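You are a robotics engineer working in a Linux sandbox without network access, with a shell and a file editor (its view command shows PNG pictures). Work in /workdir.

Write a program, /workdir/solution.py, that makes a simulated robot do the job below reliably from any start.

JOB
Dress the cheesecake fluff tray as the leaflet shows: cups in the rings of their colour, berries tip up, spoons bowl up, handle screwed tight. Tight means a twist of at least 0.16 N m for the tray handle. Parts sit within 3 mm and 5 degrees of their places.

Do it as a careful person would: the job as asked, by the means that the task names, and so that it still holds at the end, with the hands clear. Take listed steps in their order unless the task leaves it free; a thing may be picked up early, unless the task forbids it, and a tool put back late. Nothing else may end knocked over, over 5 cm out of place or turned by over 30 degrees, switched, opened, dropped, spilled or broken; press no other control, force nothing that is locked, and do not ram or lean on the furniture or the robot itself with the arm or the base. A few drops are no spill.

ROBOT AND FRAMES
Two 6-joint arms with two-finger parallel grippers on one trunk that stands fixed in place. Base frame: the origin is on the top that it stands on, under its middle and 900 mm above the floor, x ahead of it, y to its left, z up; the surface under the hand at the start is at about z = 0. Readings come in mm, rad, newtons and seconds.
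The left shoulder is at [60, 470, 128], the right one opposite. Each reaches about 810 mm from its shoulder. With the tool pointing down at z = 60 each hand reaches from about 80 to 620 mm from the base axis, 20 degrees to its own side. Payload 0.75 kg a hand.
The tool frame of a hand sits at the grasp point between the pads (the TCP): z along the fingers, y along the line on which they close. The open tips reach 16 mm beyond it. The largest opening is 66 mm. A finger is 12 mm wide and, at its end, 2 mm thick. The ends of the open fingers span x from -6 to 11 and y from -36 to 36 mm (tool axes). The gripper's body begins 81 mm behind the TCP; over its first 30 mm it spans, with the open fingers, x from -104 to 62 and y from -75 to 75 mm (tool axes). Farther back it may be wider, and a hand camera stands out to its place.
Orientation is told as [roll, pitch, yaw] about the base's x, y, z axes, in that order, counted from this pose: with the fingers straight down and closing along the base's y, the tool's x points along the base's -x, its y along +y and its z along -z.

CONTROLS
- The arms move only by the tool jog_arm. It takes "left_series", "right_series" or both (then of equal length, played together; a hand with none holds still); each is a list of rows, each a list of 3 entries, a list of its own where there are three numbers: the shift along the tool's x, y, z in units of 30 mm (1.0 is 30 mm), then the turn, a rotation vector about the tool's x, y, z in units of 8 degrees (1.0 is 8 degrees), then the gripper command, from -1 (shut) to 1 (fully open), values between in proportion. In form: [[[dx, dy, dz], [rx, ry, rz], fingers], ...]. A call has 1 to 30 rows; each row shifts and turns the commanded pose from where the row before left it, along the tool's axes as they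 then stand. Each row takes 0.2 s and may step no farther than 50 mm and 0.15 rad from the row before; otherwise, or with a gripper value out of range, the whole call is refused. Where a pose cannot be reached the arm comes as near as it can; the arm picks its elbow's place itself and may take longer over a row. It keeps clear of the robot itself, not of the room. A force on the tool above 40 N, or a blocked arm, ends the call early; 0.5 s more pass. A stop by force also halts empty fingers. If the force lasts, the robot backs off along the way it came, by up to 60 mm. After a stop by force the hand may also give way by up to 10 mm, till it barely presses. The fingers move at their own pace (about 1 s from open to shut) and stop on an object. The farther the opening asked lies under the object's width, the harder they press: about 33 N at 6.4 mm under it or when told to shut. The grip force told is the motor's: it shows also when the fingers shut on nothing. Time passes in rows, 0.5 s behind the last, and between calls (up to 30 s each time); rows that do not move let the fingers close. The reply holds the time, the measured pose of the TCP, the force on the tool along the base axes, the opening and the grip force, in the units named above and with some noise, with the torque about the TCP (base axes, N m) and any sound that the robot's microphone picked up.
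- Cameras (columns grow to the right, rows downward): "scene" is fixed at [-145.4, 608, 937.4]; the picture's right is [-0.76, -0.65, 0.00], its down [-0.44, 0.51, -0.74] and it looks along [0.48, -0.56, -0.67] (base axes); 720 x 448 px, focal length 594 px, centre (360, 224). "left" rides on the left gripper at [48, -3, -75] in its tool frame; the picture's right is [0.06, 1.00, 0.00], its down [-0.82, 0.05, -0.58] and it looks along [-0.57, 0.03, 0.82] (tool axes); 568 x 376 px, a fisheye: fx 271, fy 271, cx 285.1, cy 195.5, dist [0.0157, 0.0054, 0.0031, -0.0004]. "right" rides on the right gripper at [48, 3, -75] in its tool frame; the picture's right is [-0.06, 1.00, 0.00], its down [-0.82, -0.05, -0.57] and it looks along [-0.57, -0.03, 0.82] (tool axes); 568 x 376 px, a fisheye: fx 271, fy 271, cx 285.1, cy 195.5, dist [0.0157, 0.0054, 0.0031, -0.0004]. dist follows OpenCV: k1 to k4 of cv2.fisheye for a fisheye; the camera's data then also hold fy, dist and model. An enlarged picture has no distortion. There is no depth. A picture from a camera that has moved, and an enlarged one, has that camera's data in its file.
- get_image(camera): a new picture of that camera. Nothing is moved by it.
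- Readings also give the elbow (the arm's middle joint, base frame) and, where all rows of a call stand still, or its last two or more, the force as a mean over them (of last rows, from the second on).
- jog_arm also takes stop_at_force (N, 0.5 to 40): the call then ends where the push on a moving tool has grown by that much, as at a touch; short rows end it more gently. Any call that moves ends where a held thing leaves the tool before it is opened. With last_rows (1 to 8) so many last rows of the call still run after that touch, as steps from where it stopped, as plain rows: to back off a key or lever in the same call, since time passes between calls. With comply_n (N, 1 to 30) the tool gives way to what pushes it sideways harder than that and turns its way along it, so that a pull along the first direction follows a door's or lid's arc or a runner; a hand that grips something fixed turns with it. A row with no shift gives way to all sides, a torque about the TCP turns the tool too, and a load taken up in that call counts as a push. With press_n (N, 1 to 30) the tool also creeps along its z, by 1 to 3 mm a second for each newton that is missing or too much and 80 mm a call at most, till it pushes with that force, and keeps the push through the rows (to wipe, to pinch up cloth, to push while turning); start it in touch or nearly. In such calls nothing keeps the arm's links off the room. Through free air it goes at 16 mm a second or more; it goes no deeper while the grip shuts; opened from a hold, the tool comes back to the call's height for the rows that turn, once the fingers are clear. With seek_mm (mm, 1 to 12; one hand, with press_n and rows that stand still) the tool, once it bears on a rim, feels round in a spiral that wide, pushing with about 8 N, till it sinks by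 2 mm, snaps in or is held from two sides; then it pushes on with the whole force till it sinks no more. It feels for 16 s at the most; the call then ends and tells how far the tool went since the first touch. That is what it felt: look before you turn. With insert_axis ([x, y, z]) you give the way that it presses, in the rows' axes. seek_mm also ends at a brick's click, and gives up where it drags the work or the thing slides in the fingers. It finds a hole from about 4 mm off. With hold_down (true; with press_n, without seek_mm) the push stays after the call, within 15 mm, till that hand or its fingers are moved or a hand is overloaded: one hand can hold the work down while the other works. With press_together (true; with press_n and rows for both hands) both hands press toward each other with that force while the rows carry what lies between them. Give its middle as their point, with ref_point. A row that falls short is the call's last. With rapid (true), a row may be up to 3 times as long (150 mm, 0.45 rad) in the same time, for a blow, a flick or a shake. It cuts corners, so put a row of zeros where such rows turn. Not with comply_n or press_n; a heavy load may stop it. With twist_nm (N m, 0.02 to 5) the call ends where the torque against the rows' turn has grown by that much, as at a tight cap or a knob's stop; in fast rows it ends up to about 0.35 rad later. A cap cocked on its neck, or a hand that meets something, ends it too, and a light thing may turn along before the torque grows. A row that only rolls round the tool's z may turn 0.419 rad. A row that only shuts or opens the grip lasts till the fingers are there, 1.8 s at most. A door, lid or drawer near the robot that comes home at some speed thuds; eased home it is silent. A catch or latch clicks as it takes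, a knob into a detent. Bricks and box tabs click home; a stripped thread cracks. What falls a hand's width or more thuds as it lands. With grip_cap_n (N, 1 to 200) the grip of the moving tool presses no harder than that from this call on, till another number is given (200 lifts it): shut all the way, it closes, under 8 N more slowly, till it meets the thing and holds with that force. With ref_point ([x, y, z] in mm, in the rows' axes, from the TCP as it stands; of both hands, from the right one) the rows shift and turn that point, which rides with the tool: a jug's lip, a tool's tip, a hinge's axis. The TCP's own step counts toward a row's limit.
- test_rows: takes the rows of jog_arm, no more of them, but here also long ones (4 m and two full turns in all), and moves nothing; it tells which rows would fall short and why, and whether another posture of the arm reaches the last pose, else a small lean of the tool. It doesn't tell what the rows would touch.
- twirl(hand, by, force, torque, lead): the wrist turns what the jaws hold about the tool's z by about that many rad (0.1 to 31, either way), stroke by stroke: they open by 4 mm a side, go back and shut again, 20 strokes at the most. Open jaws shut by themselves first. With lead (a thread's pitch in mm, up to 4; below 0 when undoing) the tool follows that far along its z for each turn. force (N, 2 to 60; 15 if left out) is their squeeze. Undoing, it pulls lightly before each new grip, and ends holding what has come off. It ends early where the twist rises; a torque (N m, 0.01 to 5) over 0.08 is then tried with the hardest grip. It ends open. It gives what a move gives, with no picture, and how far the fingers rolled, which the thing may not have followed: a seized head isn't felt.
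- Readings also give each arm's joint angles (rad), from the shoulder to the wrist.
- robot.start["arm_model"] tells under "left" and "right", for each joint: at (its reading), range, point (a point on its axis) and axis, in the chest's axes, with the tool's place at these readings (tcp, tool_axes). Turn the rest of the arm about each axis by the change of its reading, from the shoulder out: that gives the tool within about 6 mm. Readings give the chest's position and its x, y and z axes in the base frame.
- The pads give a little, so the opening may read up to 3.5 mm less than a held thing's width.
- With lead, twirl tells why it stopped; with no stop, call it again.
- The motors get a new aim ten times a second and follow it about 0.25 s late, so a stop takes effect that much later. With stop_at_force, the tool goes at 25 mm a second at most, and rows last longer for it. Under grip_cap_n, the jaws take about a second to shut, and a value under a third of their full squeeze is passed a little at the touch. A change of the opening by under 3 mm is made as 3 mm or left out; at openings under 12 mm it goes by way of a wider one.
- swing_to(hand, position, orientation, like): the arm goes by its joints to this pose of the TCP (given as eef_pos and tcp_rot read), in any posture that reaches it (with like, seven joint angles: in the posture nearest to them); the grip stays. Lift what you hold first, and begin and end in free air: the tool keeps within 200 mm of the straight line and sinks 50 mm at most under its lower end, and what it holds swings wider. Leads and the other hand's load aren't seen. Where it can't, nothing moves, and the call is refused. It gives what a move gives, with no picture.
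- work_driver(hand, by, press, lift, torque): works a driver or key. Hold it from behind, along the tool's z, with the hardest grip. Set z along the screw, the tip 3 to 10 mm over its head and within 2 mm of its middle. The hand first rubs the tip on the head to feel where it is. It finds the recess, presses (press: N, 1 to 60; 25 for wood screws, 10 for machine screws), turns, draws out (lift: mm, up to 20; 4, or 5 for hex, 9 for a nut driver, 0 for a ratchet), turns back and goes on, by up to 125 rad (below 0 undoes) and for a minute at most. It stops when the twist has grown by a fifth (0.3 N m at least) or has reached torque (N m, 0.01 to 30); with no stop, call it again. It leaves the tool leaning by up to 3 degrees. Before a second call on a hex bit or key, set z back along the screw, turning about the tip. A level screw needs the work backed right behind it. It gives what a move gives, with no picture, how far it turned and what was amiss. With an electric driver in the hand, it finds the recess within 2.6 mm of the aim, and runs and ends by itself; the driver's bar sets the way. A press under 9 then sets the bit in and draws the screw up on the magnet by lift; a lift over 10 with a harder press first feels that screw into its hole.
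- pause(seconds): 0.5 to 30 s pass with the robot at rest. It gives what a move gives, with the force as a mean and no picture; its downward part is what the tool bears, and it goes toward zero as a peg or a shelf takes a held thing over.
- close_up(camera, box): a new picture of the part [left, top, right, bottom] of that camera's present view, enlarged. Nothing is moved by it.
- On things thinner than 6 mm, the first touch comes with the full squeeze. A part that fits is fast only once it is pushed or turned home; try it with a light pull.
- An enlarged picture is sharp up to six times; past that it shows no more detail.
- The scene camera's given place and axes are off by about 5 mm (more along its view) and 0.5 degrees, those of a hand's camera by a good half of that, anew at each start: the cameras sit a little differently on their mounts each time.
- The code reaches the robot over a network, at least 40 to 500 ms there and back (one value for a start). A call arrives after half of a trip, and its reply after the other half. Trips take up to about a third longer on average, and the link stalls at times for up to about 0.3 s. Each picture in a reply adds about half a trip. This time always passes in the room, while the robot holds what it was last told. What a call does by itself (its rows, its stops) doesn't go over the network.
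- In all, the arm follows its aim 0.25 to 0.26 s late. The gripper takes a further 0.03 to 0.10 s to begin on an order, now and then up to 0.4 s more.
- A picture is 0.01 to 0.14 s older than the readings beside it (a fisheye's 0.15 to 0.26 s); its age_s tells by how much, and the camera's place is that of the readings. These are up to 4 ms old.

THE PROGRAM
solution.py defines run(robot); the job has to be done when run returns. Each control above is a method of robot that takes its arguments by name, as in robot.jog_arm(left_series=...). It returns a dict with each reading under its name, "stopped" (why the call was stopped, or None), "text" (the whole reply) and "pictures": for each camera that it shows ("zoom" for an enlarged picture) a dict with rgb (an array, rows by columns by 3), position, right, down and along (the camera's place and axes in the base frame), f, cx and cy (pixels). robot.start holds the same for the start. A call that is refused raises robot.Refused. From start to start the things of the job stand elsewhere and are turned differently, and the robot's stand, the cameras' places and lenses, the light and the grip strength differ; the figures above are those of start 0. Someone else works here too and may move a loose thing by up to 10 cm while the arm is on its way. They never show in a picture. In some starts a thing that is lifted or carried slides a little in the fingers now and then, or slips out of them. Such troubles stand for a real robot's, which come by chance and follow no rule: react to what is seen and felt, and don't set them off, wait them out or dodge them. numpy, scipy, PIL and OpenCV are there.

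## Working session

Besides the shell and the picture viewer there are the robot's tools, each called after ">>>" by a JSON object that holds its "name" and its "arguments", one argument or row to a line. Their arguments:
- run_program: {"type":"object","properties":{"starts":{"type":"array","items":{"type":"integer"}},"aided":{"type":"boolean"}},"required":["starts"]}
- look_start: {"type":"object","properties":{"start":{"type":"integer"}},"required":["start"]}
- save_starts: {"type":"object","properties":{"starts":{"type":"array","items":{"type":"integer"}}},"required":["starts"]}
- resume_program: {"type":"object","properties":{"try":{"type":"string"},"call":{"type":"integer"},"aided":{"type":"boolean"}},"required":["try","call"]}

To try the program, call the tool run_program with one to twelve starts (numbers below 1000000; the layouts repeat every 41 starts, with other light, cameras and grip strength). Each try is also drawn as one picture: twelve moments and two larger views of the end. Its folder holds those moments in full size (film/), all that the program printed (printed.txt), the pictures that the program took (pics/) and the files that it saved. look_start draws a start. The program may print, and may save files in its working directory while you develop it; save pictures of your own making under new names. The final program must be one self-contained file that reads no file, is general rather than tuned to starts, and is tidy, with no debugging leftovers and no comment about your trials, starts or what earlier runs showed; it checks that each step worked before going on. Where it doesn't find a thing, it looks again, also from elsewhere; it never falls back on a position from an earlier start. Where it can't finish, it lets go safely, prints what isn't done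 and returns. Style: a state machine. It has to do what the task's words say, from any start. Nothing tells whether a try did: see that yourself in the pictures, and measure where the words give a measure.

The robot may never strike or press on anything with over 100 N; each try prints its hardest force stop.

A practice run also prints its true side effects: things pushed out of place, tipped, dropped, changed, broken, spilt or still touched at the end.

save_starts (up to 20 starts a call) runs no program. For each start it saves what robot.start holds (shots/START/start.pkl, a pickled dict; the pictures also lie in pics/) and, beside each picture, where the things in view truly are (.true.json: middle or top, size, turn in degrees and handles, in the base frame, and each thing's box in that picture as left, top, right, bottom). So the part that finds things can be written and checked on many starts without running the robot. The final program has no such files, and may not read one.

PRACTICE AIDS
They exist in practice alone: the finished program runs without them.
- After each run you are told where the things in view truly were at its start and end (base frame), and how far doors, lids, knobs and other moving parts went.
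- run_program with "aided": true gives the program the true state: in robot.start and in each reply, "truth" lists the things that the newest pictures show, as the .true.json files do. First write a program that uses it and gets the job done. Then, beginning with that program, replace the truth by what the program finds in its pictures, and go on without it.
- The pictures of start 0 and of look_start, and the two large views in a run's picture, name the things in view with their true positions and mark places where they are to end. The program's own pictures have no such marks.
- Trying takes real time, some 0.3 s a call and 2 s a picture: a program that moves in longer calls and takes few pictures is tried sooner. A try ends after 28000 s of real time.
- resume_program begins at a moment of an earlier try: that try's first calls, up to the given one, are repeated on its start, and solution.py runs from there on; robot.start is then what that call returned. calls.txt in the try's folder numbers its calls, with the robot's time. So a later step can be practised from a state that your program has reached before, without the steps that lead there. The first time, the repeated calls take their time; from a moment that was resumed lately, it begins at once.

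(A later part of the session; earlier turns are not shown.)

```bash
cd /workdir; cat src/45_shapes.py; cat src/47_scan.py
```

```text
# ---------------------------------------------------------------- things and their outlines

class Shape:
    """A solid lofted about z from (radius, height) levels, with its foot at the origin.

    rings are circles (radius, height) that show as lines, and glass is a clear shape round it.
    With thickness, the half thickness along x at each level, the sections are flat bars.
    """

    def __init__(self, levels, rings=(), thickness=None, glass=None, red=False, facets=36):
        radii, heights = np.array(levels, float).T
        run = np.r_[0, np.cumsum(np.hypot(np.diff(radii), np.diff(heights)))]
        marks = np.unique(np.concatenate([np.linspace(a, b, int((b - a) / 3) + 2) for a, b in zip(run, run[1:])]))
        self.radii, self.heights = np.interp(marks, run, radii), np.interp(marks, run, heights)
        self.radius, self.height, self.red, self.flat = radii.max(), heights.max(), red, thickness is not None
        self.glass, self.roughness = glass, 0.9 if red else 0.25
        if self.flat:
            widths = np.c_[np.interp(marks, run, thickness), self.radii, 0 * marks]
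            sections = widths[:, None] * [[1, 1, 0], [-1, 1, 0], [-1, -1, 0], [1, -1, 0]]
        else:
            sections = self.radii[:, None, None] * around(facets)
        self.mesh = sections + self.heights[:, None, None] * UP
        beside = np.roll(self.mesh, -1, 1)
        normals = unit(np.cross(beside[:-1] - self.mesh[1:], beside[1:] - self.mesh[:-1]))
        caps = np.broadcast_to(UP, normals[:1].shape)
        self.normals = np.concatenate([-caps, normals, caps])
        self.rings = np.reshape([radius * around(facets) + height * UP for radius, height in rings], (-1, facets, 3))

    def edges(self, eye):
        """Middles, spans and outward ways of the edges that show from an eye in the shape's frame."""
        mesh, normals = self.mesh, self.normals
        front = np.sum(normals * (eye - np.concatenate([mesh[:1], mesh])), -1) > 0
        level = front[:-1] != front[1:]
        upright = (front != np.roll(front, 1, 1))[1:-1]
        starts = np.vstack([mesh[level], mesh[:-1][upright], self.rings.reshape(-1, 3)])
        ends = np.vstack([np.roll(mesh, -1, 1)[level], mesh[1:][upright], np.roll(self.rings, -1, 1).reshape(-1, 3)])
        outward = np.vstack([(normals[:-1] + normals[1:])[level], (normals + np.roll(normals, 1, 1))[1:-1][upright],
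                             self.rings.reshape(-1, 3) * [1, 1, 0]])
        own = (starts + ends) / 2, ends - starts, unit(outward)
        return [np.vstack(pair) for pair in zip(own, self.glass.edges(eye))] if self.glass else own

    def corners(self, pose):
        return apply(pose, np.vstack([part.mesh.reshape(-1, 3) for part in (self, self.glass) if part]))

    def resting(self, rotation, point):
        """The pose at which the shape, turned like this, has its middle over a point and touches down at its height."""
        pose = frame(point - rotation[:, 2] * self.height / 2, rotation)
        return shifted(pose, UP * (point[2] - self.corners(pose)[:, 2].min()))

    def holds(self, points):
        """Which points, in the shape's frame, lie inside it."""
        radius = np.interp(points[:, 2], self.heights, self.radii, 0, 0)
        return np.hypot(points[:, 0], points[:, 1]) < radius

    def hides(self, eye, points, slack):
        """Which points lie behind the solid, grown by slack; all in the shape's frame."""
        way = points - eye
        nearest = -(way[:, :2] @ eye[:2]) / (np.sum(way[:, :2] ** 2, 1) + 1e-9)
        shares = np.c_[nearest, (self.heights - eye[2]) / (way[:, 2:] + 1e-9)]
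        probes = eye + shares[..., None] * way[:, None]
        radius = np.interp(probes[..., 2], self.heights, self.radii)
        inside = (np.hypot(probes[..., 0], probes[..., 1]) < radius + slack) & (shares > 0)
        inside &= (probes[..., 2] > self.heights[0] - 0.01) & (probes[..., 2] < self.height + 0.01)
        return np.any(inside & ((1 - shares) * np.linalg.norm(way, axis=1)[:, None] > 1.0), 1)


CUP = Shape([(20.2, 0), (20.2, 14), (22.6, 19), (24.7, 26), (25.8, 32), (26.3, 38), (26.3, 62.5), (22.5, 66.6)],
            [(26.6, 62.5)], glass=Shape([(24.5, 18), (27.2, 27), (28.2, 36), (28.2, 62)]))
BERRY = Shape([(8, 0), (11.7, 2.6), (13.9, 8.6), (13.3, 14.6), (11.3, 21.1), (7.9, 26.6), (3.6, 30.6), (0.8, 31.9)],
              red=True)
BERRY_WAIST = 13.0
SPOON = Shape([(3.9, 0), (3.5, 28), (2.5, 73), (6, 76), (9, 81.5), (10, 88), (9, 94.5), (6, 100), (2.2, 102.6)],
              thickness=[1.25, 1.25, 1.25, 0.9, 0.7, 0.7, 0.7, 0.7, 0.6])
HANDLE = Shape([(9, 0), (9, 12), (5, 19), (5, 111), (10, 112), (14, 118), (15, 132), (12, 142)],
               [(9, 12), (12, 142)])
TUBE = Shape([(9, 0), (9, 26)], [(8.8, 26), (5.6, 26), (4.5, 25)], facets=24)
SLEEVE = Shape([(7.9, 0), (7.9, 28)], [(7.9, 28), (6.5, 28), (4.6, 26.5)], facets=24)
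RING = Shape([(29, -0.1), (29, 0)], [(22.6, 0)], facets=48)
PLATE = Shape([(120, -10), (120, 0)], [(120, 0)], facets=144)
STUD = Shape([(11.1, 0), (11.1, 3.5), (4, 3.6), (4, 16)], [(11.1, 3.5)], facets=24)


def behind_fingers(view, points):
    """Which points the fingers of the hand that took the picture hide."""
    planes = np.array([[0, 0, 1, 16.5], [-1, 0, 0.4, 8.5], [1, 0, 0.26, 14.7],
                       [0, -1, -0.1, -0.8], [0, 1, 0.48, 10.5], [0, 0, -1, 70]])
    hidden = np.zeros(len(points), bool)
    for side in (-1, 1):
        local = apply(invert(view.hand), np.vstack([view.eye, points])) * [1, side, 1] - [0, view.opening / 2, 0]
        beyond = local @ planes[:, :3].T - planes[:, 3]
        at_eye, at_point = beyond[0], beyond[1:]
        share = at_eye / (at_eye - at_point + 1e-9)
        enter = np.where(at_eye > 0, np.where(at_point > 0, 2, share), 0).max(1)
        hidden |= enter < np.where(at_point > 0, share, 1).min(1)
    return hidden


def in_sight(view, points):
    """The pixels of the points, and which of them the picture shows past the fingers."""
    pixels = view.project(points)
    return pixels, view.contains(pixels) & ~behind_fingers(view, points.reshape(-1, 3)).reshape(pixels.shape[:-1])


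def redness(rgb):
    return np.log((rgb[..., 0] + 8) / (rgb[..., 1] + 8))


def red_mask(view):
    """How surely each pixel shows a berry; its seeds are filled in."""
    if "mask" not in view.fields:
        mask = np.clip((redness(cv2.GaussianBlur(view.rgb, (0, 0), 0.6)) - 0.35) / 0.6, 0, 1)
        disc = cv2.getStructuringElement(cv2.MORPH_ELLIPSE, (2 * int(view.focal / 100) + 1,) * 2)
        view.fields["mask"] = cv2.morphologyEx(mask, cv2.MORPH_CLOSE, disc)
    return view.fields["mask"]


def gradients(image):
    return cv2.Sobel(image, cv2.CV_32F, 1, 0) / 8, cv2.Sobel(image, cv2.CV_32F, 0, 1) / 8


def line_field(rgb):
    """The sharp edges of a picture as vectors at twice their angle."""
    mix = np.float32([[0.33, 1.5, 0], [0.34, -1.5, 1.5], [0.33, 0, -1.5]])
    gx, gy = gradients(cv2.GaussianBlur(np.log(rgb + 20) @ mix, (0, 0), 0.9))
    power = np.sum(gx ** 2 + gy ** 2, -1)
    around_it = cv2.GaussianBlur(power, (0, 0), 2.5) + 4 * np.percentile(power, 35) + 1e-6
    way = unit(np.stack([np.sum(gx ** 2 - gy ** 2, -1), np.sum(2 * gx * gy, -1)], -1))
    return way * np.clip(power / around_it - 0.7, 0, 1.5)[..., None]


def edge_field(view, red, blur=0):
    """A picture's line field, or with red the outward ways of its red patches."""
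    if (red, blur) not in view.fields:
        if blur:
            field = cv2.GaussianBlur(edge_field(view, red), (0, 0), blur) * np.hypot(1, blur)
        elif red:
            field = -4 * np.stack(gradients(cv2.GaussianBlur(red_mask(view), (0, 0), 1.0)), -1)
        else:
            field = line_field(view.rgb)
        view.fields[red, blur] = field.astype(np.float32)
    return view.fields[red, blur]


class Outline:
    """The edges that parts (shape, pose) should show in a picture, and how they move with a twist about origin."""

    def __init__(self, view, parts, origin, others=()):
        self.view, self.red = view, parts[0][0].red
        pieces = []
        for shape, pose in parts:
            points, spans, outward = shape.edges(apply(invert(pose), view.eye))
            pieces.append((apply(pose, points), spans @ pose[:3, :3].T, outward @ pose[:3, :3].T))
        points, spans, outward = (np.vstack(column) for column in zip(*pieces))
        pixels = view.project(points)
        spans = view.project(points + spans / 2) - view.project(points - spans / 2)
        lengths = np.linalg.norm(spans, axis=1)
        keep = view.contains(pixels)
        for shape, pose in parts:
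            if not shape.flat:
                keep &= ~shape.hides(*(apply(invert(pose), p) for p in (view.eye, points)), -0.6)
        whole = np.sum(lengths[keep | ~view.contains(pixels)])
        keep &= ~behind_fingers(view, points)
        for shape, pose in others:
            if keep.any() and in_the_way(view.eye, points[keep], shape, pose):
                keep &= ~shape.hides(*(apply(invert(pose), p) for p in (view.eye, points)), 0.5)
        self.points, self.pixels, self.lengths = points[keep], pixels[keep], lengths[keep]
        self.shown = self.lengths.sum() / (whole + 1e-9)
        shifts = np.stack([view.project(self.points + 0.1 * axis) - self.pixels for axis in np.eye(3)], -1) * 10
        self.motion = np.concatenate([shifts, np.cross((self.points - origin)[:, None], shifts)], -1)
        normals = unit(spans[keep, ::-1] * [1, -1])
        self.normals = normals * np.sign(np.einsum("nk,nkj,nj->n", normals, shifts, outward[keep]) + 1e-9)[:, None]
        x, y = self.normals.T
        self.probes = self.normals if self.red else np.c_[x ** 2 - y ** 2, 2 * x * y]
        self.across = np.einsum("nk,nkj->nj", self.normals, self.motion)

    def response(self, pixels, blur=0):
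        """How well the picture's edges agree with each edge of the outline, put at these pixels."""
        field = self.view.colours(pixels, edge_field(self.view, self.red, blur))
        return np.einsum("...nk,nk->...n", field, self.probes) * self.view.contains(pixels, 1)

    def merit(self, pixels, slack):
        """The mean response of the outline put at these pixels, each good to slack mm."""
        blur = max(1, round(self.view.scale(self.points.mean(0)) * slack))
        return np.clip(self.response(pixels, blur), -0.5, 1.0) @ self.lengths / self.lengths.sum()

    def nearest_edges(self, reach):
        """For each edge, how far off along its normal the picture shows one, and how strongly."""
        offsets = np.arange(-2 * reach - 1.5, 2 * reach + 1.6, 0.5)
        response = np.maximum(self.response(self.pixels + offsets[:, None, None] * self.normals), 0)
        peak = np.clip((response * np.exp(-0.5 * (offsets / reach) ** 2)[:, None]).argmax(0), 3, len(offsets) - 4)
        window = peak + np.arange(-3, 4)[:, None]
        near = np.take_along_axis(response, window, 0) ** 2
        return np.sum(near * offsets[window], 0) / (near.sum(0) + 1e-9), np.minimum(np.sqrt(near.max(0)) / 0.5, 1)


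def in_the_way(eye, points, shape, pose):
    """Whether the ball round a shape comes between an eye and any of the points."""
    way, centre = points - eye, apply(pose, UP * shape.height / 2)
    share = np.clip(way @ (centre - eye) / np.sum(way ** 2, 1), 0, 1)
    return np.linalg.norm(eye + share[:, None] * way - centre, axis=1).min() < np.hypot(shape.radius, shape.height / 2)


def covariance(shift, turn, axes=np.eye(3)):
    """The covariance of a twist with these standard deviations along and about the given axes."""
    basis = np.kron(np.eye(2), axes) * np.r_[np.broadcast_to(shift, 3), np.broadcast_to(turn, 3)]
    return basis @ basis.T + 1e-10 * np.eye(6)


class Fit:
    """Where a picture shows rigid parts (shape, pose) that are expected, with some doubt, to stand about pose.

    Holds the pose found, the information on it, the share of the outline that is in view
    (shown) and the share of that which the picture bears out (score).
    """

    TRIALS = 2500

    def __init__(self, view, parts, pose, doubt, others=()):
        self.view, self.expected, self.others = view, pose, others
        self.parts = [(shape, invert(pose) @ place) for shape, place in parts]
        self.stiffness = np.linalg.inv(doubt)
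        self.pose, self.information, self.score, self.shown = pose, np.zeros((6, 6)), 0.0, 0.0
        roughness = view.scale(pose[:3, 3]) * parts[0][0].roughness
        self.grain, self.play = max(1.0, roughness), roughness if parts[0][0].red else 0.1
        outline = self.outline()
        if len(outline.points) >= 12:
            self.pose = nudge(pose, self._search(outline, doubt))
            self._refine()

    def outline(self):
        return Outline(self.view, [(shape, self.pose @ place) for shape, place in self.parts],
                       self.pose[:3, 3], self.others)

    def _search(self, outline, doubt):
        """The best of many twists, tried ever closer round the best so far on an ever sharper picture."""
        random = np.random.default_rng(0)
        weights = outline.lengths / outline.lengths.sum()
        effect = (outline.across.T * weights) @ outline.across
        blur = int(np.clip(np.sqrt(np.trace(effect @ doubt)) / 4, 1, 8))
        twists, scatter = np.zeros((1, 6)), 1.6 * doubt
        for blur in np.maximum([blur, (blur + 1) // 2, (blur + 3) // 4, 1], int(self.grain / 2)).tolist():
            steps = random.normal(size=(self.TRIALS, 6)) @ np.linalg.cholesky(scatter).T
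            twists = np.vstack([twists, twists[np.arange(self.TRIALS) % len(twists)] + steps])
            moved = (twists @ outline.motion.reshape(-1, 6).T).reshape(len(twists), -1, 2) + outline.pixels
            merit = np.minimum(outline.response(moved, blur), 1.0) @ weights
            merit = merit - 0.006 * np.sum(twists @ self.stiffness * twists, 1)
            twists = twists[np.argsort(-merit)[:40]]
            scatter = np.linalg.inv(4 * self.stiffness + effect / (0.7 * blur) ** 2)
        return twists[0]

    def _refine(self):
        """Least squares on the nearest edges, allowing the outline to be a little wider or more oval than modelled."""
        stiffness = np.diag(np.r_[np.zeros(6), np.full(3, self.play ** -2)])
        stiffness[:6, :6] = self.stiffness
        for reach in np.array([2.5, 2.0, 1.5, 1.5]) * self.grain:
            outline = self.outline()
            if len(outline.points) < 12:
                self.score = 0.0
                return
            offsets, strength = outline.nearest_edges(reach)
            weights = strength * np.minimum(outline.lengths / 12, 1)
            x, y = outline.normals.T
            effect = np.c_[outline.across, np.ones(len(x)), x ** 2 - y ** 2, 2 * x * y]
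            change, drift = np.zeros(9), np.r_[difference(self.pose, self.expected), np.zeros(3)]
            for _ in range(5):
                misfit = offsets - effect @ change
                weighted = effect.T * weights / (0.6 * self.grain ** 2 + misfit ** 2)
                normal = weighted @ effect + stiffness
                change = np.linalg.solve(normal, weighted @ offsets - stiffness @ drift)
            self.pose = nudge(self.pose, change[:6])
            self.information = np.linalg.inv(np.linalg.inv(normal)[:6, :6]) - self.stiffness
            borne_out = strength * np.exp(-0.5 * (misfit / (1.2 * self.grain)) ** 2)
            self.score, self.shown = float(borne_out @ outline.lengths / outline.lengths.sum()), outline.shown


def observe(views, parts, pose, doubt, others=(), camera=(1.3, 0.006)):
    """Weighs what several pictures show of the parts. Gives their pose, the mean score and the sum of shares shown.

    camera tells how far each picture's pose may be off, in mm and rad.
    """
    camera_doubt = covariance(*camera)
    parts = [(shape, invert(pose) @ place) for shape, place in parts]
    borne_out = shown = 0.0
    for view in views:
        fit = Fit(view, [(shape, pose @ place) for shape, place in parts], pose, doubt + camera_doubt, others)
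        borne_out, shown = borne_out + fit.score * fit.shown, shown + fit.shown
        if fit.score > 0.3 and fit.shown > 0.3:
            pose = nudge(pose, doubt @ np.linalg.solve(doubt + camera_doubt, difference(fit.pose, pose)))
            doubt = np.linalg.inv(np.linalg.inv(doubt) + loosen(fit.information, *camera))
    return pose, borne_out / max(shown, 0.6), shown


def likeliest(views, shape, poses, others, slack):
    """Of these poses of a shape, each good to slack mm, the one that the pictures bear out best."""
    def merit(pose):
        borne_out, shown = 0.0, 0.3
        for view in views:
            outline = Outline(view, [(shape, pose)], pose[:3, 3], others)
            if outline.shown > 0.2:
                borne_out += outline.shown * outline.merit(outline.pixels[None], slack)[0]
                shown += outline.shown
        return borne_out / shown

    return max(poses, key=merit)


# ---------------------------------------------------------------- looking for things

def lattice(centre, reach, step, heights):
    """Points up to reach (in x, in y) from a centre, indexed by x, y and height."""
    xs, ys = (centre[axis] + np.arange(-far, far, step) for axis, far in enumerate(np.broadcast_to(reach, 2)))
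    return np.stack(np.meshgrid(xs, ys, heights, indexing="ij"), -1)


def peaks(merit, width, count):
    """The indices of the highest summits of an array."""
    summits = np.argwhere((merit == maximum_filter(merit, width)) & (merit > 0))
    return sorted(map(tuple, summits), key=lambda index: -merit[index])[:count]


def on_side(azimuth, angle=np.pi / 2):
    """The rotation that tips a standing thing toward an azimuth."""
    return rot(UP * azimuth) @ rot([0.0, angle, 0.0])


def scan_standing(views, shapes, pose, reach, others, count=12):
    """Slides shapes level, up to reach each way from pose. Gives the poses at which they suit the pictures best."""
    step, tile = 2.5, 12
    cells = lattice([0, 0], reach, step, [0.0])[:, :, 0]
    merit = np.zeros(cells.shape[:2])
    for i, j in product(*(range(0, size, tile) for size in merit.shape)):
        block = np.s_[i:i + tile, j:j + tile]
        middle = cells[block].mean((0, 1))
        place, shown = shifted(pose, middle), 0.3
        for view in views:
            if not view.contains(view.project(apply(place, UP * shapes[0].height / 2)), -15):
                continue
            outline = Outline(view, [(shape, place) for shape in shapes], place[:3, 3], others)
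            if outline.shown > 0.25:
                moved = outline.pixels + np.einsum("nkj,abj->abnk", outline.motion[..., :3], cells[block] - middle)
                merit[block] += outline.shown * outline.merit(moved, step / 2.5)
                shown += outline.shown
        merit[block] /= shown
    return [shifted(pose, cells[index]) for index in peaks(merit, 7, count)]


def scan_lying(views, shape, centre, reach, count=6):
    """The poses at which a shape that lies at the height of centre suits plan views of the pictures best."""
    step, azimuths = 1.25, np.radians(np.arange(0, 360, 5))
    height = apply(shape.resting(on_side(0.0), centre), UP * shape.height / 2)[2]
    cells = lattice(centre, reach + shape.height / 2, step, [height])[:, :, 0]
    field, seen = 0.0, 0.5
    for view in views:
        pixels, shown = in_sight(view, cells)
        shown = cv2.erode(shown.astype(np.uint8), np.ones((5, 5)))[..., None]
        field, seen = field + line_field(view.colours(pixels)) * shown, seen + shown
    field = cv2.GaussianBlur((field / seen).astype(np.float32), (0, 0), 1.0)
    half, merits = int(shape.height / step), []
    for azimuth in azimuths:
        pose = frame(-heading(azimuth) * shape.height / 2, on_side(azimuth))
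        eye = apply(invert(pose), 2000 * UP)
        points, spans, _ = shape.edges(eye)
        shown = shape.flat | ~shape.hides(eye, points, -0.6)
        points, (x, y, _) = apply(pose, points[shown]), pose[:3, :3] @ spans[shown].T
        lengths, kernel = np.hypot(x, y) + 1e-9, np.zeros((2 * half + 1, 2 * half + 1, 2), np.float32)
        np.add.at(kernel, tuple(np.rint(points[:, :2] / step).astype(int).T + half),
                  np.c_[x ** 2 - y ** 2, -2 * x * y] / (lengths * lengths.sum())[:, None])
        merits.append(sum(cv2.filter2D(field[..., k], -1, kernel[..., k], borderType=cv2.BORDER_CONSTANT)
                          for k in range(2)))
    return [shape.resting(on_side(azimuths[k]), np.r_[cells[i, j, :2], centre[2]])
            for k, i, j in peaks(np.array(merits), (9, 13, 13), count)]


def scan_red(views, centre, reach, known, count=5):
    """Points at any height that the pictures agree lie in the thick of a berry other than the known ones."""
    radius = 12.0
    cells = lattice(centre, reach, 4.0, np.arange(radius, DECK + 95, 4.0))
    merit, seen = 0.0, 1.0
    for view in views:
        red, covered = (red_mask(view) > 0.5).astype(np.uint8), np.zeros(view.rgb.shape[:2], np.uint8)
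        for point in known:
            cv2.circle(covered, np.rint(view.project(point)).astype(int).tolist(), int(15 * view.scale(point)), 1, -1)
        pixels, shown = in_sight(view, cells)
        shown &= view.colours(pixels, covered) == 0
        depth = view.colours(pixels, cv2.distanceTransform(red * (1 - covered), cv2.DIST_L2, 3))
        depth = depth * np.linalg.norm(cells - view.eye, axis=-1) / view.focal
        merit, seen = merit + shown * np.sqrt(np.clip(1 - np.abs(depth / radius - 1), 0, 1)), seen + shown
    merit = merit / seen
    return [cells[index] for index in peaks(merit, 7, count) if merit[index] > 0.2]


def berry_hull():
    """Points of a berry's skin about its waist; it is a little oval and lopsided."""
    angles = np.radians(np.arange(0, 360, 15))
    girth = 1 + 0.064 * np.cos(2 * angles + 0.37) + 0.029 * np.cos(3 * angles + 1.18)
    axis = (BERRY.heights[:, None] - BERRY_WAIST) * [-0.033, -0.033, 1]
    return (BERRY.radii[:, None, None] * girth[:, None] * heading(angles) + axis[:, None]).reshape(-1, 3)


def tangent_planes(view, point, others):
    """Normals of planes through the camera that touch the red patch round a point."""
    sight = unit(point - view.eye)
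    side = unit(np.cross(sight, view.pose[:3, 0]))
    spokes = around(36)[:, :2] @ np.array([side, np.cross(sight, side)])
    radii = np.arange(7, 23, 0.25)
    pixels, shown = in_sight(view, point + radii[:, None] * spokes[:, None])
    red = view.colours(pixels, red_mask(view))
    edge = (0.004 * np.cumsum(red - 0.4, 1) - gaussian_filter1d(red, 3, axis=1, order=1)).argmax(1)
    rim = point + radii[edge, None] * spokes
    good = (edge > 2) & (edge < len(radii) - 3) & shown[np.arange(len(edge)), np.minimum(edge + 6, len(radii) - 1)]
    for shape, pose in others:
        beyond = rim + unit(rim - view.eye) * (60 if shape.red else -8)
        if in_the_way(view.eye, beyond, shape, pose):
            good &= ~shape.hides(*(apply(invert(pose), p) for p in (view.eye, beyond)), 1.5)
    normals = unit(np.cross(np.roll(rim, 1, 0) - view.eye, np.roll(rim, -1, 0) - view.eye))
    normals *= np.sign(np.sum(normals * spokes, 1))[:, None]
    return normals[good & np.roll(good, 1) & np.roll(good, -1)]


def lie_of_berry(views, point, others):
    """The pose of the berry about a point, from its outlines in several pictures. In doubt it is taken to stand."""
    turns = np.array([on_side(azimuth, angle) @ rot(UP * spin) for angle in np.radians(np.arange(0, 181, 12))
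                      for azimuth in np.linspace(0, 2 * np.pi, 1 + int(27 * np.sin(angle)), endpoint=False)
                      for spin in np.radians(np.arange(0, 360, 30))])
    hull, best = berry_hull().T.astype(np.float32), np.eye(3)
    for tried in (turns[::13], turns):
        planes = [tangent_planes(view, point, others) for view in views]
        normals = np.vstack(planes)
        if len(normals) < 20:
            break
        gaps = (np.hstack([plane @ (view.eye - point) for plane, view in zip(planes, views)])
                - np.array([((normals @ turn).astype(np.float32) @ hull).max(1) for turn in tried]))
        # unknown: the berry's shift, its growth and a shift of each camera
        effect = np.c_[normals, np.ones(len(normals)), block_diag(*planes)]
        stiffness = np.r_[np.full(3, 1e-3), 48.0, np.full(3 * len(views), 4.0)]
        solver = np.linalg.solve(effect.T @ effect + np.diag(stiffness), effect.T).T
        change = gaps @ solver
        for _ in range(6):
            misfit = gaps - change @ effect.T
            change = (gaps - misfit ** 3 / (0.8 + misfit ** 2)) @ solver
        cost = np.log1p(((gaps - change @ effect.T) / 0.6) ** 2).sum(1) + change ** 2 @ stiffness
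        standing, fallen = tried[:, 2, 2] > 0.97, tried[:, 2, 2] < 0.85
        index = np.select([standing, fallen], [0.72 * cost, cost], np.inf).argmin()
        point, best = point + change[index, :3], np.eye(3) if standing[index] else tried[index]
        DEBUG[:] = [cost[fallen].min() / cost[standing].min(), cost.min() / len(normals), len(normals)]  # DEV
    return frame(point - BERRY_WAIST * best[:, 2], best)
DEBUG = []  # DEV


def find_board(views, tray):
    """The pose of the board's middle and its half sizes, from plan views of its wood."""
    cells, votes = lattice(tray[:3, 3], (300, 520), 5.0, [BOARD])[:, :, 0], 0
    for view in views:
        pixels, shown = in_sight(view, cells)
        rgb = view.colours(pixels)
        wood = (rgb.mean(-1) > 60) & (warmth(rgb) > np.where(rgb[..., 0] > 245, 0.12, 0.28))
        votes = votes + np.where(wood, 1, -1) * (shown & (np.linalg.norm(cells - view.eye, axis=-1) < 480))
    off_tray = np.linalg.norm((cells - tray[:3, 3])[..., :2], axis=-1)
    wood = ((votes > 0) | (off_tray < TRAY_RADIUS)).astype(np.uint8)
    for operation, size in ((cv2.MORPH_CLOSE, 5), (cv2.MORPH_OPEN, 11)):
        wood = cv2.morphologyEx(wood, operation, np.ones((size, size)))
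    labels = cv2.connectedComponents(wood)[1]
    middle, size, angle = cv2.minAreaRect(cells[labels == labels.flat[off_tray.argmin()]][:, :2].astype(np.float32))
    return frame([*middle, BOARD], rot(UP * np.radians(angle))), np.array(size) / 2
```

```bash
cd /workdir; cat src/50_room.py; cat dev/snap.py dev/trace.py dev/drop_b.py dev/pics.py dev/py.sh dev/p.sh dev/build.sh; ls dev; ls runs | tail -30; ls shots
```

```text
# ---------------------------------------------------------------- keeping clear

BACK_WALL, SIDE_WALL = 545.0, 640.0    # the room left to the arms: ahead of the robot and to either side
WAY_MARGIN = 11.0                      # clearance kept on the way, mm
IDLE_HAND = np.array([[0, 0, -20, 55], [0, 0, -90, 90], [-90, 0, -114, 45], [0, 0, -170, 55]], float)


def hand_spheres(opening):
    """Spheres (x, y, z, radius) that cover the gripper, tool frame."""
    spheres = []
    for depth in (0, 5, 11, 18, 26, 35, 45, 55, 66, 78):
        xs = np.linspace(-0.8 - 0.4 * min(depth, 68), 9.2 + 0.26 * min(depth, 68), 2 + depth // 15)
        ys = opening / 2 + np.linspace(0.1 * depth, 1.7 + 0.48 * depth, 2 + depth // 25)
        spheres += [(x, side * y, 15.3 - depth, 0.3) for x in xs for y in ys for side in (-1, 1)]
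    spheres += [(x, y, -82, 11) for x in (-10, 10) for y in range(-68, 69, 17)]
    spheres += [(50, 0, -84, 14), (32, 0, -92, 14), (0, 0, -125, 42), (0, 0, -160, 42), (0, 0, -200, 42)]
    spheres += [(x, 0, -114, 32) for x in (-45, -75, -102)]
    return np.array(spheres, float)


def arm_spheres(chain, angles):
    """Spheres that cover the arm from above its shoulder to its wrist."""
    joints = chain.real(angles)[2]
    shares = np.linspace(0, 1, 8)[:, None]
    centres = np.vstack([joints[1] + (0.5 + shares / 2) * (joints[2] - joints[1]),
                         joints[2] + shares * (joints[4] - joints[2])])
    return np.c_[centres, np.full(len(centres), 42.0)]


def carried(pose, spheres):
    return np.c_[apply(pose, spheres[:, :3]), spheres[:, 3]]


def hand_at(point, azimuth, tilt):
    """The tool pose that has the fingertips at a point."""
    rotation = hand_rotation(azimuth, tilt)
    return frame(point - rotation @ PINCH, rotation)


def between(start, goal, stride):
    change = difference(goal, start)
    steps = int(max(np.linalg.norm(change[:3]), 150 * np.linalg.norm(change[3:])) / stride) + 1
    return [nudge(start, change * share) for share in np.linspace(0, 1, steps + 1)]


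def overlap(discs, spheres, gap):
    """Which discs (x, y, radius) come within a gap of the box that holds the spheres in plan."""
    low, high = (spheres[:, :2] - spheres[:, 3:]).min(0), (spheres[:, :2] + spheres[:, 3:]).max(0)
    return np.all((discs[:, :2] + discs[:, 2:] + gap > low) & (discs[:, :2] - discs[:, 2:] - gap < high), 1)


class Room:
    """What an arm has to keep clear of: a floor, the walls, upright posts (x, y, radius, top), spheres and a slab.

    The slab is given by the pose of the middle of its top and its half sizes.
    """

    def __init__(self, floor, posts=(), spheres=(), slab=None):
        self.floor, self.slab = floor, slab
        self.posts = np.reshape(posts, (-1, 4)).astype(float)
        self.spheres = np.reshape(spheres, (-1, 4)).astype(float)

    def clearance(self, spheres):
        """The least gap between these spheres and the room, up to a little over the margin."""
        centres, radii = spheres[:, :3], spheres[:, 3]
        x, y, z = centres.T
        gap = min(WAY_MARGIN + 2, (z - radii).min() - self.floor, SIDE_WALL - (np.abs(y) + radii).max(),
                  BACK_WALL + (0.25 * (z - BOARD) - x - radii).min())
        if self.slab:
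            local = apply(invert(self.slab[0]), centres)
            beyond = np.c_[np.abs(local[:, :2]) - self.slab[1], local[:, 2]]
            gap = (np.linalg.norm(np.maximum(beyond, 0), axis=1) - radii).min(initial=gap)
        low = z - radii < self.posts[:, 3].max(initial=0) + gap
        if low.any():
            x, y, z, radius = spheres[low].T[..., None]
            near = (self.posts[:, 3] + gap > (z - radius).min()) & overlap(self.posts[:, :3], spheres[low], gap)
            px, py, girth, top = self.posts[near].T
            beside, above = np.hypot(x - px, y - py) - girth, z - top
            apart = np.where((beside > 0) & (above > 0), np.hypot(beside, above), np.maximum(beside, above))
            gap = (apart - radius).min(initial=gap)
        near = self.spheres[overlap(self.spheres[:, [0, 1, 3]], spheres, gap)]
        return float((cdist(centres, near[:, :3]) - radii[:, None] - near[:, 3]).min(initial=gap))

    def along(self, poses, spheres):
        """The least clearance of spheres that ride with the tool through these poses."""
        return min(self.clearance(carried(pose, spheres)) for pose in poses)

    def admits(self, arm, path):
        """Whether there is a path of joint angles and the arm's links are clear all along it."""
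        return path is not None and all(self.clearance(arm_spheres(arm.chain, angles)) > 0 for angles in path)

    def route(self, arm, goal, spheres):
        """Poses by which the hand, with these spheres, gets from where it is to the goal; None if there are none."""
        start = arm.pose
        ends = [(pose[:3, 3], self.along([pose], spheres) - 1.0) for pose in (start, goal)]
        posture = arm.reach(goal)
        if ends[1][1] < -1 or not self.admits(arm, posture):
            return None

        def clear(pose):
            need = min([WAY_MARGIN] + [gap + np.linalg.norm((pose[:3, 3] - end) * [0.15, 0.15, 0.04])
                                       for end, gap in ends])
            return self.along([pose], spheres) >= need

        def passable(*poses):
            return all(clear(step) for stride in (45.0, 10.0)
                       for a, b in zip(poses, poses[1:]) for step in between(a, b, stride))

        def gates(end):
            """Poses above an end, some drawn in toward the shoulder or pushed out, that lead straight to it."""
            inward = unit((arm.chain.shoulder - end[:3, 3]) * [1, 1, 0])
            poses = [shifted(end, rise * UP + back * inward)
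                     for rise in (0, 12, 25, 40, 55, 70, 90, 115, 145, 180) for back in (0, 30, 70, -40)]
            return [end] + [pose for pose in poses[1:] if arm.chain.strain(pose) < 0.995 and passable(end, pose)]

        def ways():
            yield [start, goal]
            sideways = np.cross(UP, unit((goal - start)[:3, 3] * [1, 1, 0]))
            halfway = arm.chain.real((arm.angles + posture[0]) / 2)[0][:3, :3]
            far_round, options = abs(posture[0][5] - arm.angles[5]) > 2.2, []
            for first, last, detour in product(gates(start), gates(goal), (0, 50, -50, 120, -120)):
                legs = np.linalg.norm(np.diff([pose[:3, 3] for pose in (start, first, last, goal)], axis=0), axis=1)
                options.append((legs @ [1.5, 1, 1.5] + 1.5 * abs(detour), first, detour, last))
            for _, first, detour, last in sorted(options, key=lambda option: option[0]):
                middle = frame((first + last)[:3, 3] / 2 + detour * sideways, halfway)
                yield [first] + [middle] * bool(detour or far_round) + [last]

        for way in islice((way for way in ways() if passable(*way)), 150):
            poses = [pose for pose in way if pose is not start and pose is not goal] + [goal]
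            if self.admits(arm, arm.trace(poses)):
                return poses
        return None

    def postures(self, arm, choices, opening, way_in):
        """Of (penalty, tool pose, ...) choices, those that the arm can take by their way in, the best first."""
        spheres, rated = hand_spheres(opening), []
        for choice in choices:
            penalty, pose = choice[:2]
            askew = abs(wrap(bearing(facing(pose)) - bearing(pose[:3, 3] - arm.chain.shoulder)))
            if askew < 2.9 and arm.chain.strain(pose) < 0.99 and self.along([pose], spheres) > 2:
                way = way_in(pose)
                gap = self.along([step for a, b in zip(way, way[1:]) for step in between(a, b, 13.0)], spheres)
                strain = max(0.0, max(arm.chain.strain(step) for step in way) - 0.94)
                if gap > 2:
                    rated.append((min(gap, 9) - 100 * strain - 1.5 * askew - 15 * (askew > 1.9) - penalty, way, choice))
        for _, way, choice in sorted(rated, key=lambda entry: -entry[0]):
            if self.admits(arm, arm.reach(*way)):
                yield choice


class Cone:
    """The poses of a leaning hand that swings clockwise about a point, by the share of the swing done.

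    ends holds the point as the arm finds it at the swing's beginning and at its end.
    """

    SWEEP = np.radians(110)

    def __init__(self, arm, point, tilt):
        self.azimuth, self.tilt, self.ends = bearing(point - arm.chain.shoulder), tilt, [point, point]

    def __call__(self, *shares):
        first, last = self.ends
        return [hand_at(first + share * (last - first), self.azimuth + (0.5 - share) * self.SWEEP, self.tilt)
                for share in shares]


def vantage(arm, point, azimuth, slant, distance):
    """The tool pose whose camera sees a point, clear of the fingers, from this far and this slant off the vertical."""
    rotation = hand_rotation(azimuth, slant - np.radians(12))
    way = heading(azimuth) * np.sin(slant) - UP * np.cos(slant)
    return frame(point - distance * way - rotation @ arm.chain.mount[:3, 3], rotation)


import sys,pickle,io,os,time,numpy as np,cv2
sys.path.insert(0,'/workdir/dev'); import sol; from sol import *
from mont import montage
from ds import canvas,dots,crop
from ft import draw
np.set_printoptions(precision=1,suppress=True,linewidth=200)
class Run:
    def __init__(s,name):
        import glob; d=glob.glob('/workdir/runs/'+name+'*')[0]; f=d+'/log2.pkl' if os.path.exists(d+'/log2.pkl') else d+'/log.pkl'
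        s.log,s.fits,s.snaps=pickle.load(open(f,'rb')); s.name=name; s.dir=d
        for p in s.log[0]['reply']['pictures'].values(): s.load(p)
    def load(s,p):
        if isinstance(p['rgb'],tuple): at,shape=p['rgb']; p['rgb']=np.memmap(s.dir+'/rgb.bin',np.uint8,'r',at,shape)
        return p
    def view(s,n):
        e=s.log[n]; pic=s.load(list(e['reply']['pictures'].values())[0]); v=View(pic,e['view']['pose']); v.__dict__.update(e['view']); v.n=n; v.truth=e['reply'].get('truth'); v.label='%s %d'%(s.name,n); return v
    def job(s,n,state=None,k=-1):
        n,name,data=[x for x in s.snaps if x[0]==n and state in (None,x[1])][k]
        class Rb:
            class Refused(Exception): pass
            start=s.log[0]['reply']; i=n
            def __getattr__(r,name):
                def call(**k):
                    Rb.i+=1
                    while name in('get_image','close_up') and s.log[Rb.i]['name'] not in ('get_image','close_up'): Rb.i+=1
                    if name not in('get_image','close_up') and s.log[Rb.i]['name'] in ('get_image','close_up'):
                        Rb.i-=1
                    for p in s.log[Rb.i]['reply']['pictures'].values(): s.load(p)
                    return s.log[Rb.i]['reply']
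                return call
        rb=Rb()
        class U(pickle.Unpickler):
            def persistent_load(u,p):
                if p[0]=='robot': return rb
                if p[0]=='view': return s.view(p[1]) if p[1] is not None else View(s.log[0]['reply']['pictures']['left'],np.eye(4))
                if p[0]=='global': return getattr(sol,p[1])
                return p[1]
        return U(io.BytesIO(data)).load()
    def states(s,name): return [n for n,x,_ in s.snaps if x==name]
    def shown(s,n,scale=1.5,cropit=True):
        v=s.view(n); im=canvas(v,scale); P=[]
        for f,c in zip([f for f in s.fits if f['n']==n],[(0,255,0),(255,0,255),(255,255,0),(0,128,255)]*9): dots(im,f['pixels'],scale,c,.8); P.append(f['pixels'])
        cv2.putText(im,str(n),(5,15),0,.5,(0,255,255)); return im


# ---- development only: tracing
import pickle as _pickle, traceback as _tb, time as _time, io as _io
np.set_printoptions(precision=1, suppress=True, linewidth=220)
LOG = []; NOTES = []; SNAPS = []; T0 = _time.time()
def _store(rgb):
    rgb = np.ascontiguousarray(rgb, np.uint8)
    with open('rgb.bin', 'ab') as f: at = f.tell(); f.write(rgb.tobytes())
    return at, rgb.shape
class Tap:
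    def __init__(s, robot): s.robot = robot; s.Refused = robot.Refused; s.start = s.strip('start', {}, robot.start, _time.time())
    def strip(s, name, k, r, t):
        r = dict(r)
        if name not in ('get_image', 'close_up', 'start'): r['pictures'] = {}
        slim = dict(r, pictures={c: dict(p, rgb=_store(p['rgb'])) for c, p in r['pictures'].items()})
        LOG.append(dict(name=name, args=k, reply=slim, t0=t - T0, t1=_time.time() - T0, cpu=_time.process_time())); r = dict(r); r.pop('truth', None); return r
    def __getattr__(s, name):
        def call(**k): t = _time.time(); return s.strip(name, k, getattr(s.robot, name)(**k), t)
        return call
def note(*a):
    NOTES.append((len(LOG) - 1, ' '.join(str(np.round(x, 2)) if isinstance(x, (float, np.floating)) else str(x) for x in a)))
    with open('notes.txt', 'a') as f: f.write('%d %s\n' % NOTES[-1])
_print = print
def print(*a): note('>>', *a); _print('[%d]' % (len(LOG) - 1), *a)
def truth_near(name, p):
    for e in reversed(LOG):
        if e['name'] in ('get_image', 'close_up'):
            T = [t for t in e['reply'].get('truth') or [] if t['name'].endswith(name)]
            t = min(T, key=lambda t: np.linalg.norm(t['centre'] - p)) if T else None
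            return t if t and np.linalg.norm(t['centre'] - p) < 25 else None
FITS = []; _init = Fit.__init__
def _fit(s, view, parts, pose, doubt, others=()):
    _init(s, view, parts, pose, doubt, others)
    if STATE[0] not in ('survey', 'search'):
        o = s.outline(); FITS.append(dict(n=view.n, state=STATE[0], pixels=o.pixels, score=s.score))
        if STATE[0] != 'roll': note('   fit', len(parts), '%.2f/%.2f' % (s.score, s.shown), difference(s.pose, pose) * [1, 1, 1, 57, 57, 57])
Fit.__init__ = _fit; STATE = ['']
_view = Arm._view
def _v(s, picture):
    v = _view(s, picture); v.n = len(LOG) - 1; LOG[-1]['view'] = dict(pose=v.pose, hand=v.hand, opening=v.opening, state=STATE[0], side=s.side, angles=v.angles); return v
Arm._view = _v
class _Snap(_pickle.Pickler):
    def persistent_id(s, o):
        if isinstance(o, Tap): return ('robot',)
        if isinstance(o, View): return ('view', getattr(o, 'n', None))
        if isinstance(o, (Shape, type)):
            for k, v in globals().items():
                if v is o and not k.startswith('_'): return ('global', k)
        if isinstance(o, dict) and 'pictures' in o: return ('reply', {k: v for k, v in o.items() if k != 'pictures'})
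    def reducer_override(s, o):
        if type(o).__module__ == __name__ and not isinstance(o, type): return object.__new__, (type(o),), o.__dict__
        return NotImplemented
def _snap(job, name):
    f = _io.BytesIO(); _Snap(f).dump(job); SNAPS.append((len(LOG) - 1, name, f.getvalue()))
def _wrap(name):
    f = getattr(Job, name)
    def g(job):
        STATE[0] = name; p = job.part; _snap(job, name); t = _time.process_time()
        note(name, p.name if p and name == 'approach' else '', p.pose[:3, 3] if p and name in ('approach', 'search') else '', '@%d' % (_time.time() - T0) if name in ('approach', 'finish', 'screw') else '')
        r = f(job); p = job.part; dt = _time.process_time() - t
        if dt > 4: note('   cpu', dt)
        if name == 'survey': note('   tray', job.table.tray[:3, 3], [s.flavour for s in job.table.seats[:6]], ' '.join('%s%s(%d,%d%s)' % (q.name[:2], (q.flavour or '')[:1].upper(), *q.pose[:2, 3], ',%d/%.1f' % (np.degrees(bearing(q.pose[:3, 0])), np.degrees(q.pose[1, 2])) if q.stand else '') for q in job.table.parts))
        if name in ('grip',): note('   width', p.arm.opening, p.arm.reply[p.arm.side + '_grip_force'], 'tilt', np.degrees(np.arccos(-p.arm.pose[2, 2])))
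        if name == 'touch_down' and job.held is not None: d = difference(p.arm.pose @ job.held, job.goal); note('   miss', d * [1, 1, 1, 57, 57, 57], p.arm.reply[p.arm.side + '_contact_force'])
        if name == 'swing_back': note('   ends', job.cone.ends[0], job.cone.ends[1] - job.cone.ends[0], p.arm.side, 'miss', p.arm.miss(job.cone(0)[0]))
        if name == 'stroke': note('   stroke', job.strokes, job.tight, 'miss', p.arm.miss(job.cone(1)[0]), TW); TW.clear()
        if name == 'make_room': note('   errands', [(e.name, e.middle.round()) for e in job.errands])
        if name == 'approach' and r.__name__ == 'grip' and (p.tipped or not job.seat): t = p.pose @ job.grasp; g = job.goal @ job.grasp; note('   plan', p.arm.side, 'tilt %d az %d -> tilt %d az %d' % tuple(np.degrees(x) for q in (t, g) for x in (np.arctan2(q[:3, 2] @ facing(q), -q[2, 2]), bearing(facing(q)))), job.goal[:3, 3], 'lean %d' % np.degrees(lean(job.goal)), job.seat)
        if name in ('check', 'search', 'approach'):
            t = truth_near(p.name, p.middle); note('   believed', p.middle, 'true', t and (t['centre'], t['yaw'], t['tilt']))
        return r
    g.__name__ = name; setattr(Job, name, g)
for _n in 'survey glance approach grip carry lower touch_down release check screw search recover finish inspect set_aside let_go locate_tray make_room swing_back stroke'.split():
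    if hasattr(Job, _n): _wrap(_n)
_judge = Job.judge
def _j(job, seat, views, closely):
    p = seat.part; st = STATE[0]; STATE[0] = 'search' if st == 'inspect' else st; _observe = observe; got = []
    def ob(*a, **k): got.append(_observe(*a, **k)); return got[-1]
    globals()['observe'] = ob
    try: r = _judge(job, seat, views, closely)
    finally: globals()['observe'] = _observe; STATE[0] = st
    pose, score, _ = got[0]; t = truth_near(p.name, p.middle); m = UP * p.shape.height / 2
    note('   judge', p.name[:2], job.table.spot(seat)[:2].round(), '%.2f' % score, apply(pose, m) - job.table.spot(seat) - m, '%.1f' % np.degrees(lean(pose)), 'true', t and (*t['centre'], t['tilt']))
    return r
Job.judge = _j
_roll = Job.roll_call
def _r(job, views, *a):
    st = STATE[0]; STATE[0] = 'roll'; _observe = observe; got = []
    def ob(*a, **k): got.append((a[1][0][1][:3, 3], _observe(*a, **k))); return got[-1][1]
    globals()['observe'] = ob
    try: r = _roll(job, views, *a)
    finally: globals()['observe'] = _observe; STATE[0] = st
    note('   roll', ' '.join('%.2f/%.1f' % g[1:] for p, g in got if g[2] > 0.5)); return r
Job.roll_call = _r
_examine = Job.examine
def _e(job, pose):
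    r = _examine(job, pose); m = UP * job.part.shape.height / 2
    note('   examine', apply(pose, m), '%.0f' % np.degrees(lean(pose)), '->', r and (job.part.lost, job.part.middle, round(np.degrees(lean(job.part.pose))), round(np.degrees(bearing(job.part.pose[:3, 2]))))); return r
Job.examine = _e
_any = Table.find_anywhere
def _a(table, *a):
    r = _any(table, *a); note('   candidates', ' '.join('%.2f(%d,%d,%d|%d)' % (s, *p[:3, 3], np.degrees(lean(p))) for s, p in r[:4])); return r
Table.find_anywhere = _a
_lie = lie_of_berry
def lie_of_berry(views, point, others):
    DEBUG[:] = [0, 0, 0]; r = _lie(views, point, others)
    if STATE[0] != 'inspect' or DEBUG[0] < 0.85: note('   lie', apply(r, UP * 13), '%d@%d r%.2f c%.2f n%d' % (np.degrees(lean(r)), np.degrees(bearing(r[:3, 2])), *DEBUG))
    return r
_twist = Arm.twist
def _tw(arm): r = _twist(arm); TW.append(round(r, 2)); return r
Arm.twist = _tw; TW = []
DROPS = {}
_carry = Job.carry
def carry(job):
    p = job.part; k = DROPS.get(p.name)
    if k is not None and job.seat:
        DROPS[p.name] = k - 1
        if k == 0:
            arm = p.arm; room = Room(BOARD, job.table.posts(p)); sp = np.vstack([hand_spheres(arm.opening), carried(job.held, p.spheres())])
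            way = [arm.pose] + (room.route(arm, shifted(job.goal, UP * p.over) @ invert(job.held), sp) or [])
            steps = [(i, q) for i, (a, b) in enumerate(zip(way, way[1:])) for q in between(a, b, 10)]
            i, q = steps[int(RNG.uniform(0.05, 1) * len(steps))]
            arm.move(*way[1:i + 1], q); arm.set_opening(min(65, arm.opening + 9), 200); arm.set_opening(0, 200)
            raise Trouble('TEST drop at %s' % (arm.pose @ job.held)[:3, 3])
    return _carry(job)
Job.carry = carry
def epilogue(job, tap):
    pass
def prologue(job, tap):
    pass
def run(robot):
    tap = Tap(robot); job = Job(tap)
    global RNG; RNG = np.random.default_rng(int(np.asarray(robot.start['pictures']['scene']['rgb'], int).sum()))
    try: prologue(job, tap); job.run(); epilogue(job, tap)
    except BaseException: print(_tb.format_exc()[-1500:])
    _pickle.dump((LOG, FITS, SNAPS), open('log.pkl', 'wb'))
    W = {}
    for e in LOG: W.setdefault(e['name'], []).append(e['t1'] - e['t0'])
    print('wall %d cpu %d' % (_time.time() - T0, _time.process_time()), {k: (len(v), round(sum(v))) for k, v in W.items()})


def prologue(job, tap):
    DROPS['berry'] = int(RNG.integers(0, 6))
    if RNG.uniform() < 0.7: DROPS['handle'] = 0
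    if RNG.uniform() < 0.35: DROPS['cup'] = int(RNG.integers(0, 6))
    if RNG.uniform() < 0.2: DROPS['spoon'] = int(RNG.integers(0, 6))
    note('DROPS', DROPS)
def epilogue(job, tap):
    STATE[0] = 'search'
    for seat in job.table.seats[12:18]:
        if seat.done:
            p = seat.part; views = []; note('EPILOGUE', seat.rests_on.flavour)
            for arm in job.by_distance(p.middle):
                views += [arm.look_at(BERRY.corners(p.pose), 25) for st in ((50, 30, 190), (0, 5, 190), (-45, 30, 190)) if job.face(arm, p.middle, *st)]
            lie_of_berry(views, p.middle, job.table.solids(p))
            if seat is job.table.seats[14]: break
    job.finish()
import sys; from snap import *
# pics.py RUN n n n : raw pictures
r=Run(sys.argv[1]); ims=[];L=[]
for n in [int(x) for x in sys.argv[2:]]:
    while r.log[n]['name'] not in('get_image','close_up'): n+=1
    ims.append(r.shown(n,1.0)); L.append(str(n))
montage(ims,4,w=360,labels=['']*len(ims))
#!/bin/bash
# py.sh script : run with dev on the path, library rebuilt
cd /workdir; cat src/[0-9]*.py > dev/sol.py; PYTHONPATH=/workdir/dev:$PYTHONPATH exec python3 "$@"
#!/bin/bash
cd /workdir; OMP_NUM_THREADS=1 OPENBLAS_NUM_THREADS=1 PYTHONPATH=/workdir/dev:$PYTHONPATH exec python3 "$@"
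#!/bin/bash
# build.sh [extra files]  -> solution.py ; also dev/sol.py (library without extras)
cd /workdir; cat src/[0-9]*.py > dev/sol.py; cat src/[0-9]*.py "$@" > solution.py; python3 -m py_compile solution.py && rm -rf __pycache__
a1.py
a2.py
a3.py
a4.py
a5.py
a6.py
a7.py
a8.py
a9.py
base.py
berr.py
bori.py
bori2.py
bori3.py
bori4.py
bori5.py
bplace.py
brel.py
brel2.py
bseq.py
bseq2.py
bshape.py
bshape2.py
bshape3.py
build.sh
bview.py
cal.py
cam.py
drop_a.py
drop_b.py
drops.py
dry.py
ds.py
e1.py
e2.py
e3.py
ed.py
f1.py
f2.py
ft.py
j5.py
kin.py
kv.py
lint.py
lv.py
mc.py
mc2.sh
mk.sh
mkds.py
mont.py
moved.py
nt.sh
o1.py
o2.py
p.sh
pics.py
pnp.py
pnp_006_start0.pkl
pnp_006_start2.pkl
pnp_008_start0.pkl
py.sh
r4.py
r5.py
reach_key.py
replay0.py
rz.py
s009.py
scores.py
scr.py
seq.py
show.py
sl.py
snap.py
sol.py
sp.py
spgrip.py
sppitch.py
spseq.py
t1.py
t2.py
tap.py
tl.py
tr.py
trace.py
x1.py
x2.py
x3.py
x3b.py
x4.py
x5.py
x6.py
x7.py
x8.py
z8.pkl
020_start7
021_start0
022_start1
022_start2
022_start3
022_start4
023_start10
023_start2
023_start5
023_start6
023_start7
023_start8
024_start10
024_start12
024_start2
024_start3
024_start4
024_start5
024_start6
024_start7
025_start13
025_start14
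025_start15
025_start16
025_start17
025_start18
025_start2
025_start20
025_start21
025_start7
0
1
10
11
12
13
14
15
16
17
18
19
2
20
21
22
23
24
25
26
27
28
29
3
30
4
5
6
7
8
9
```

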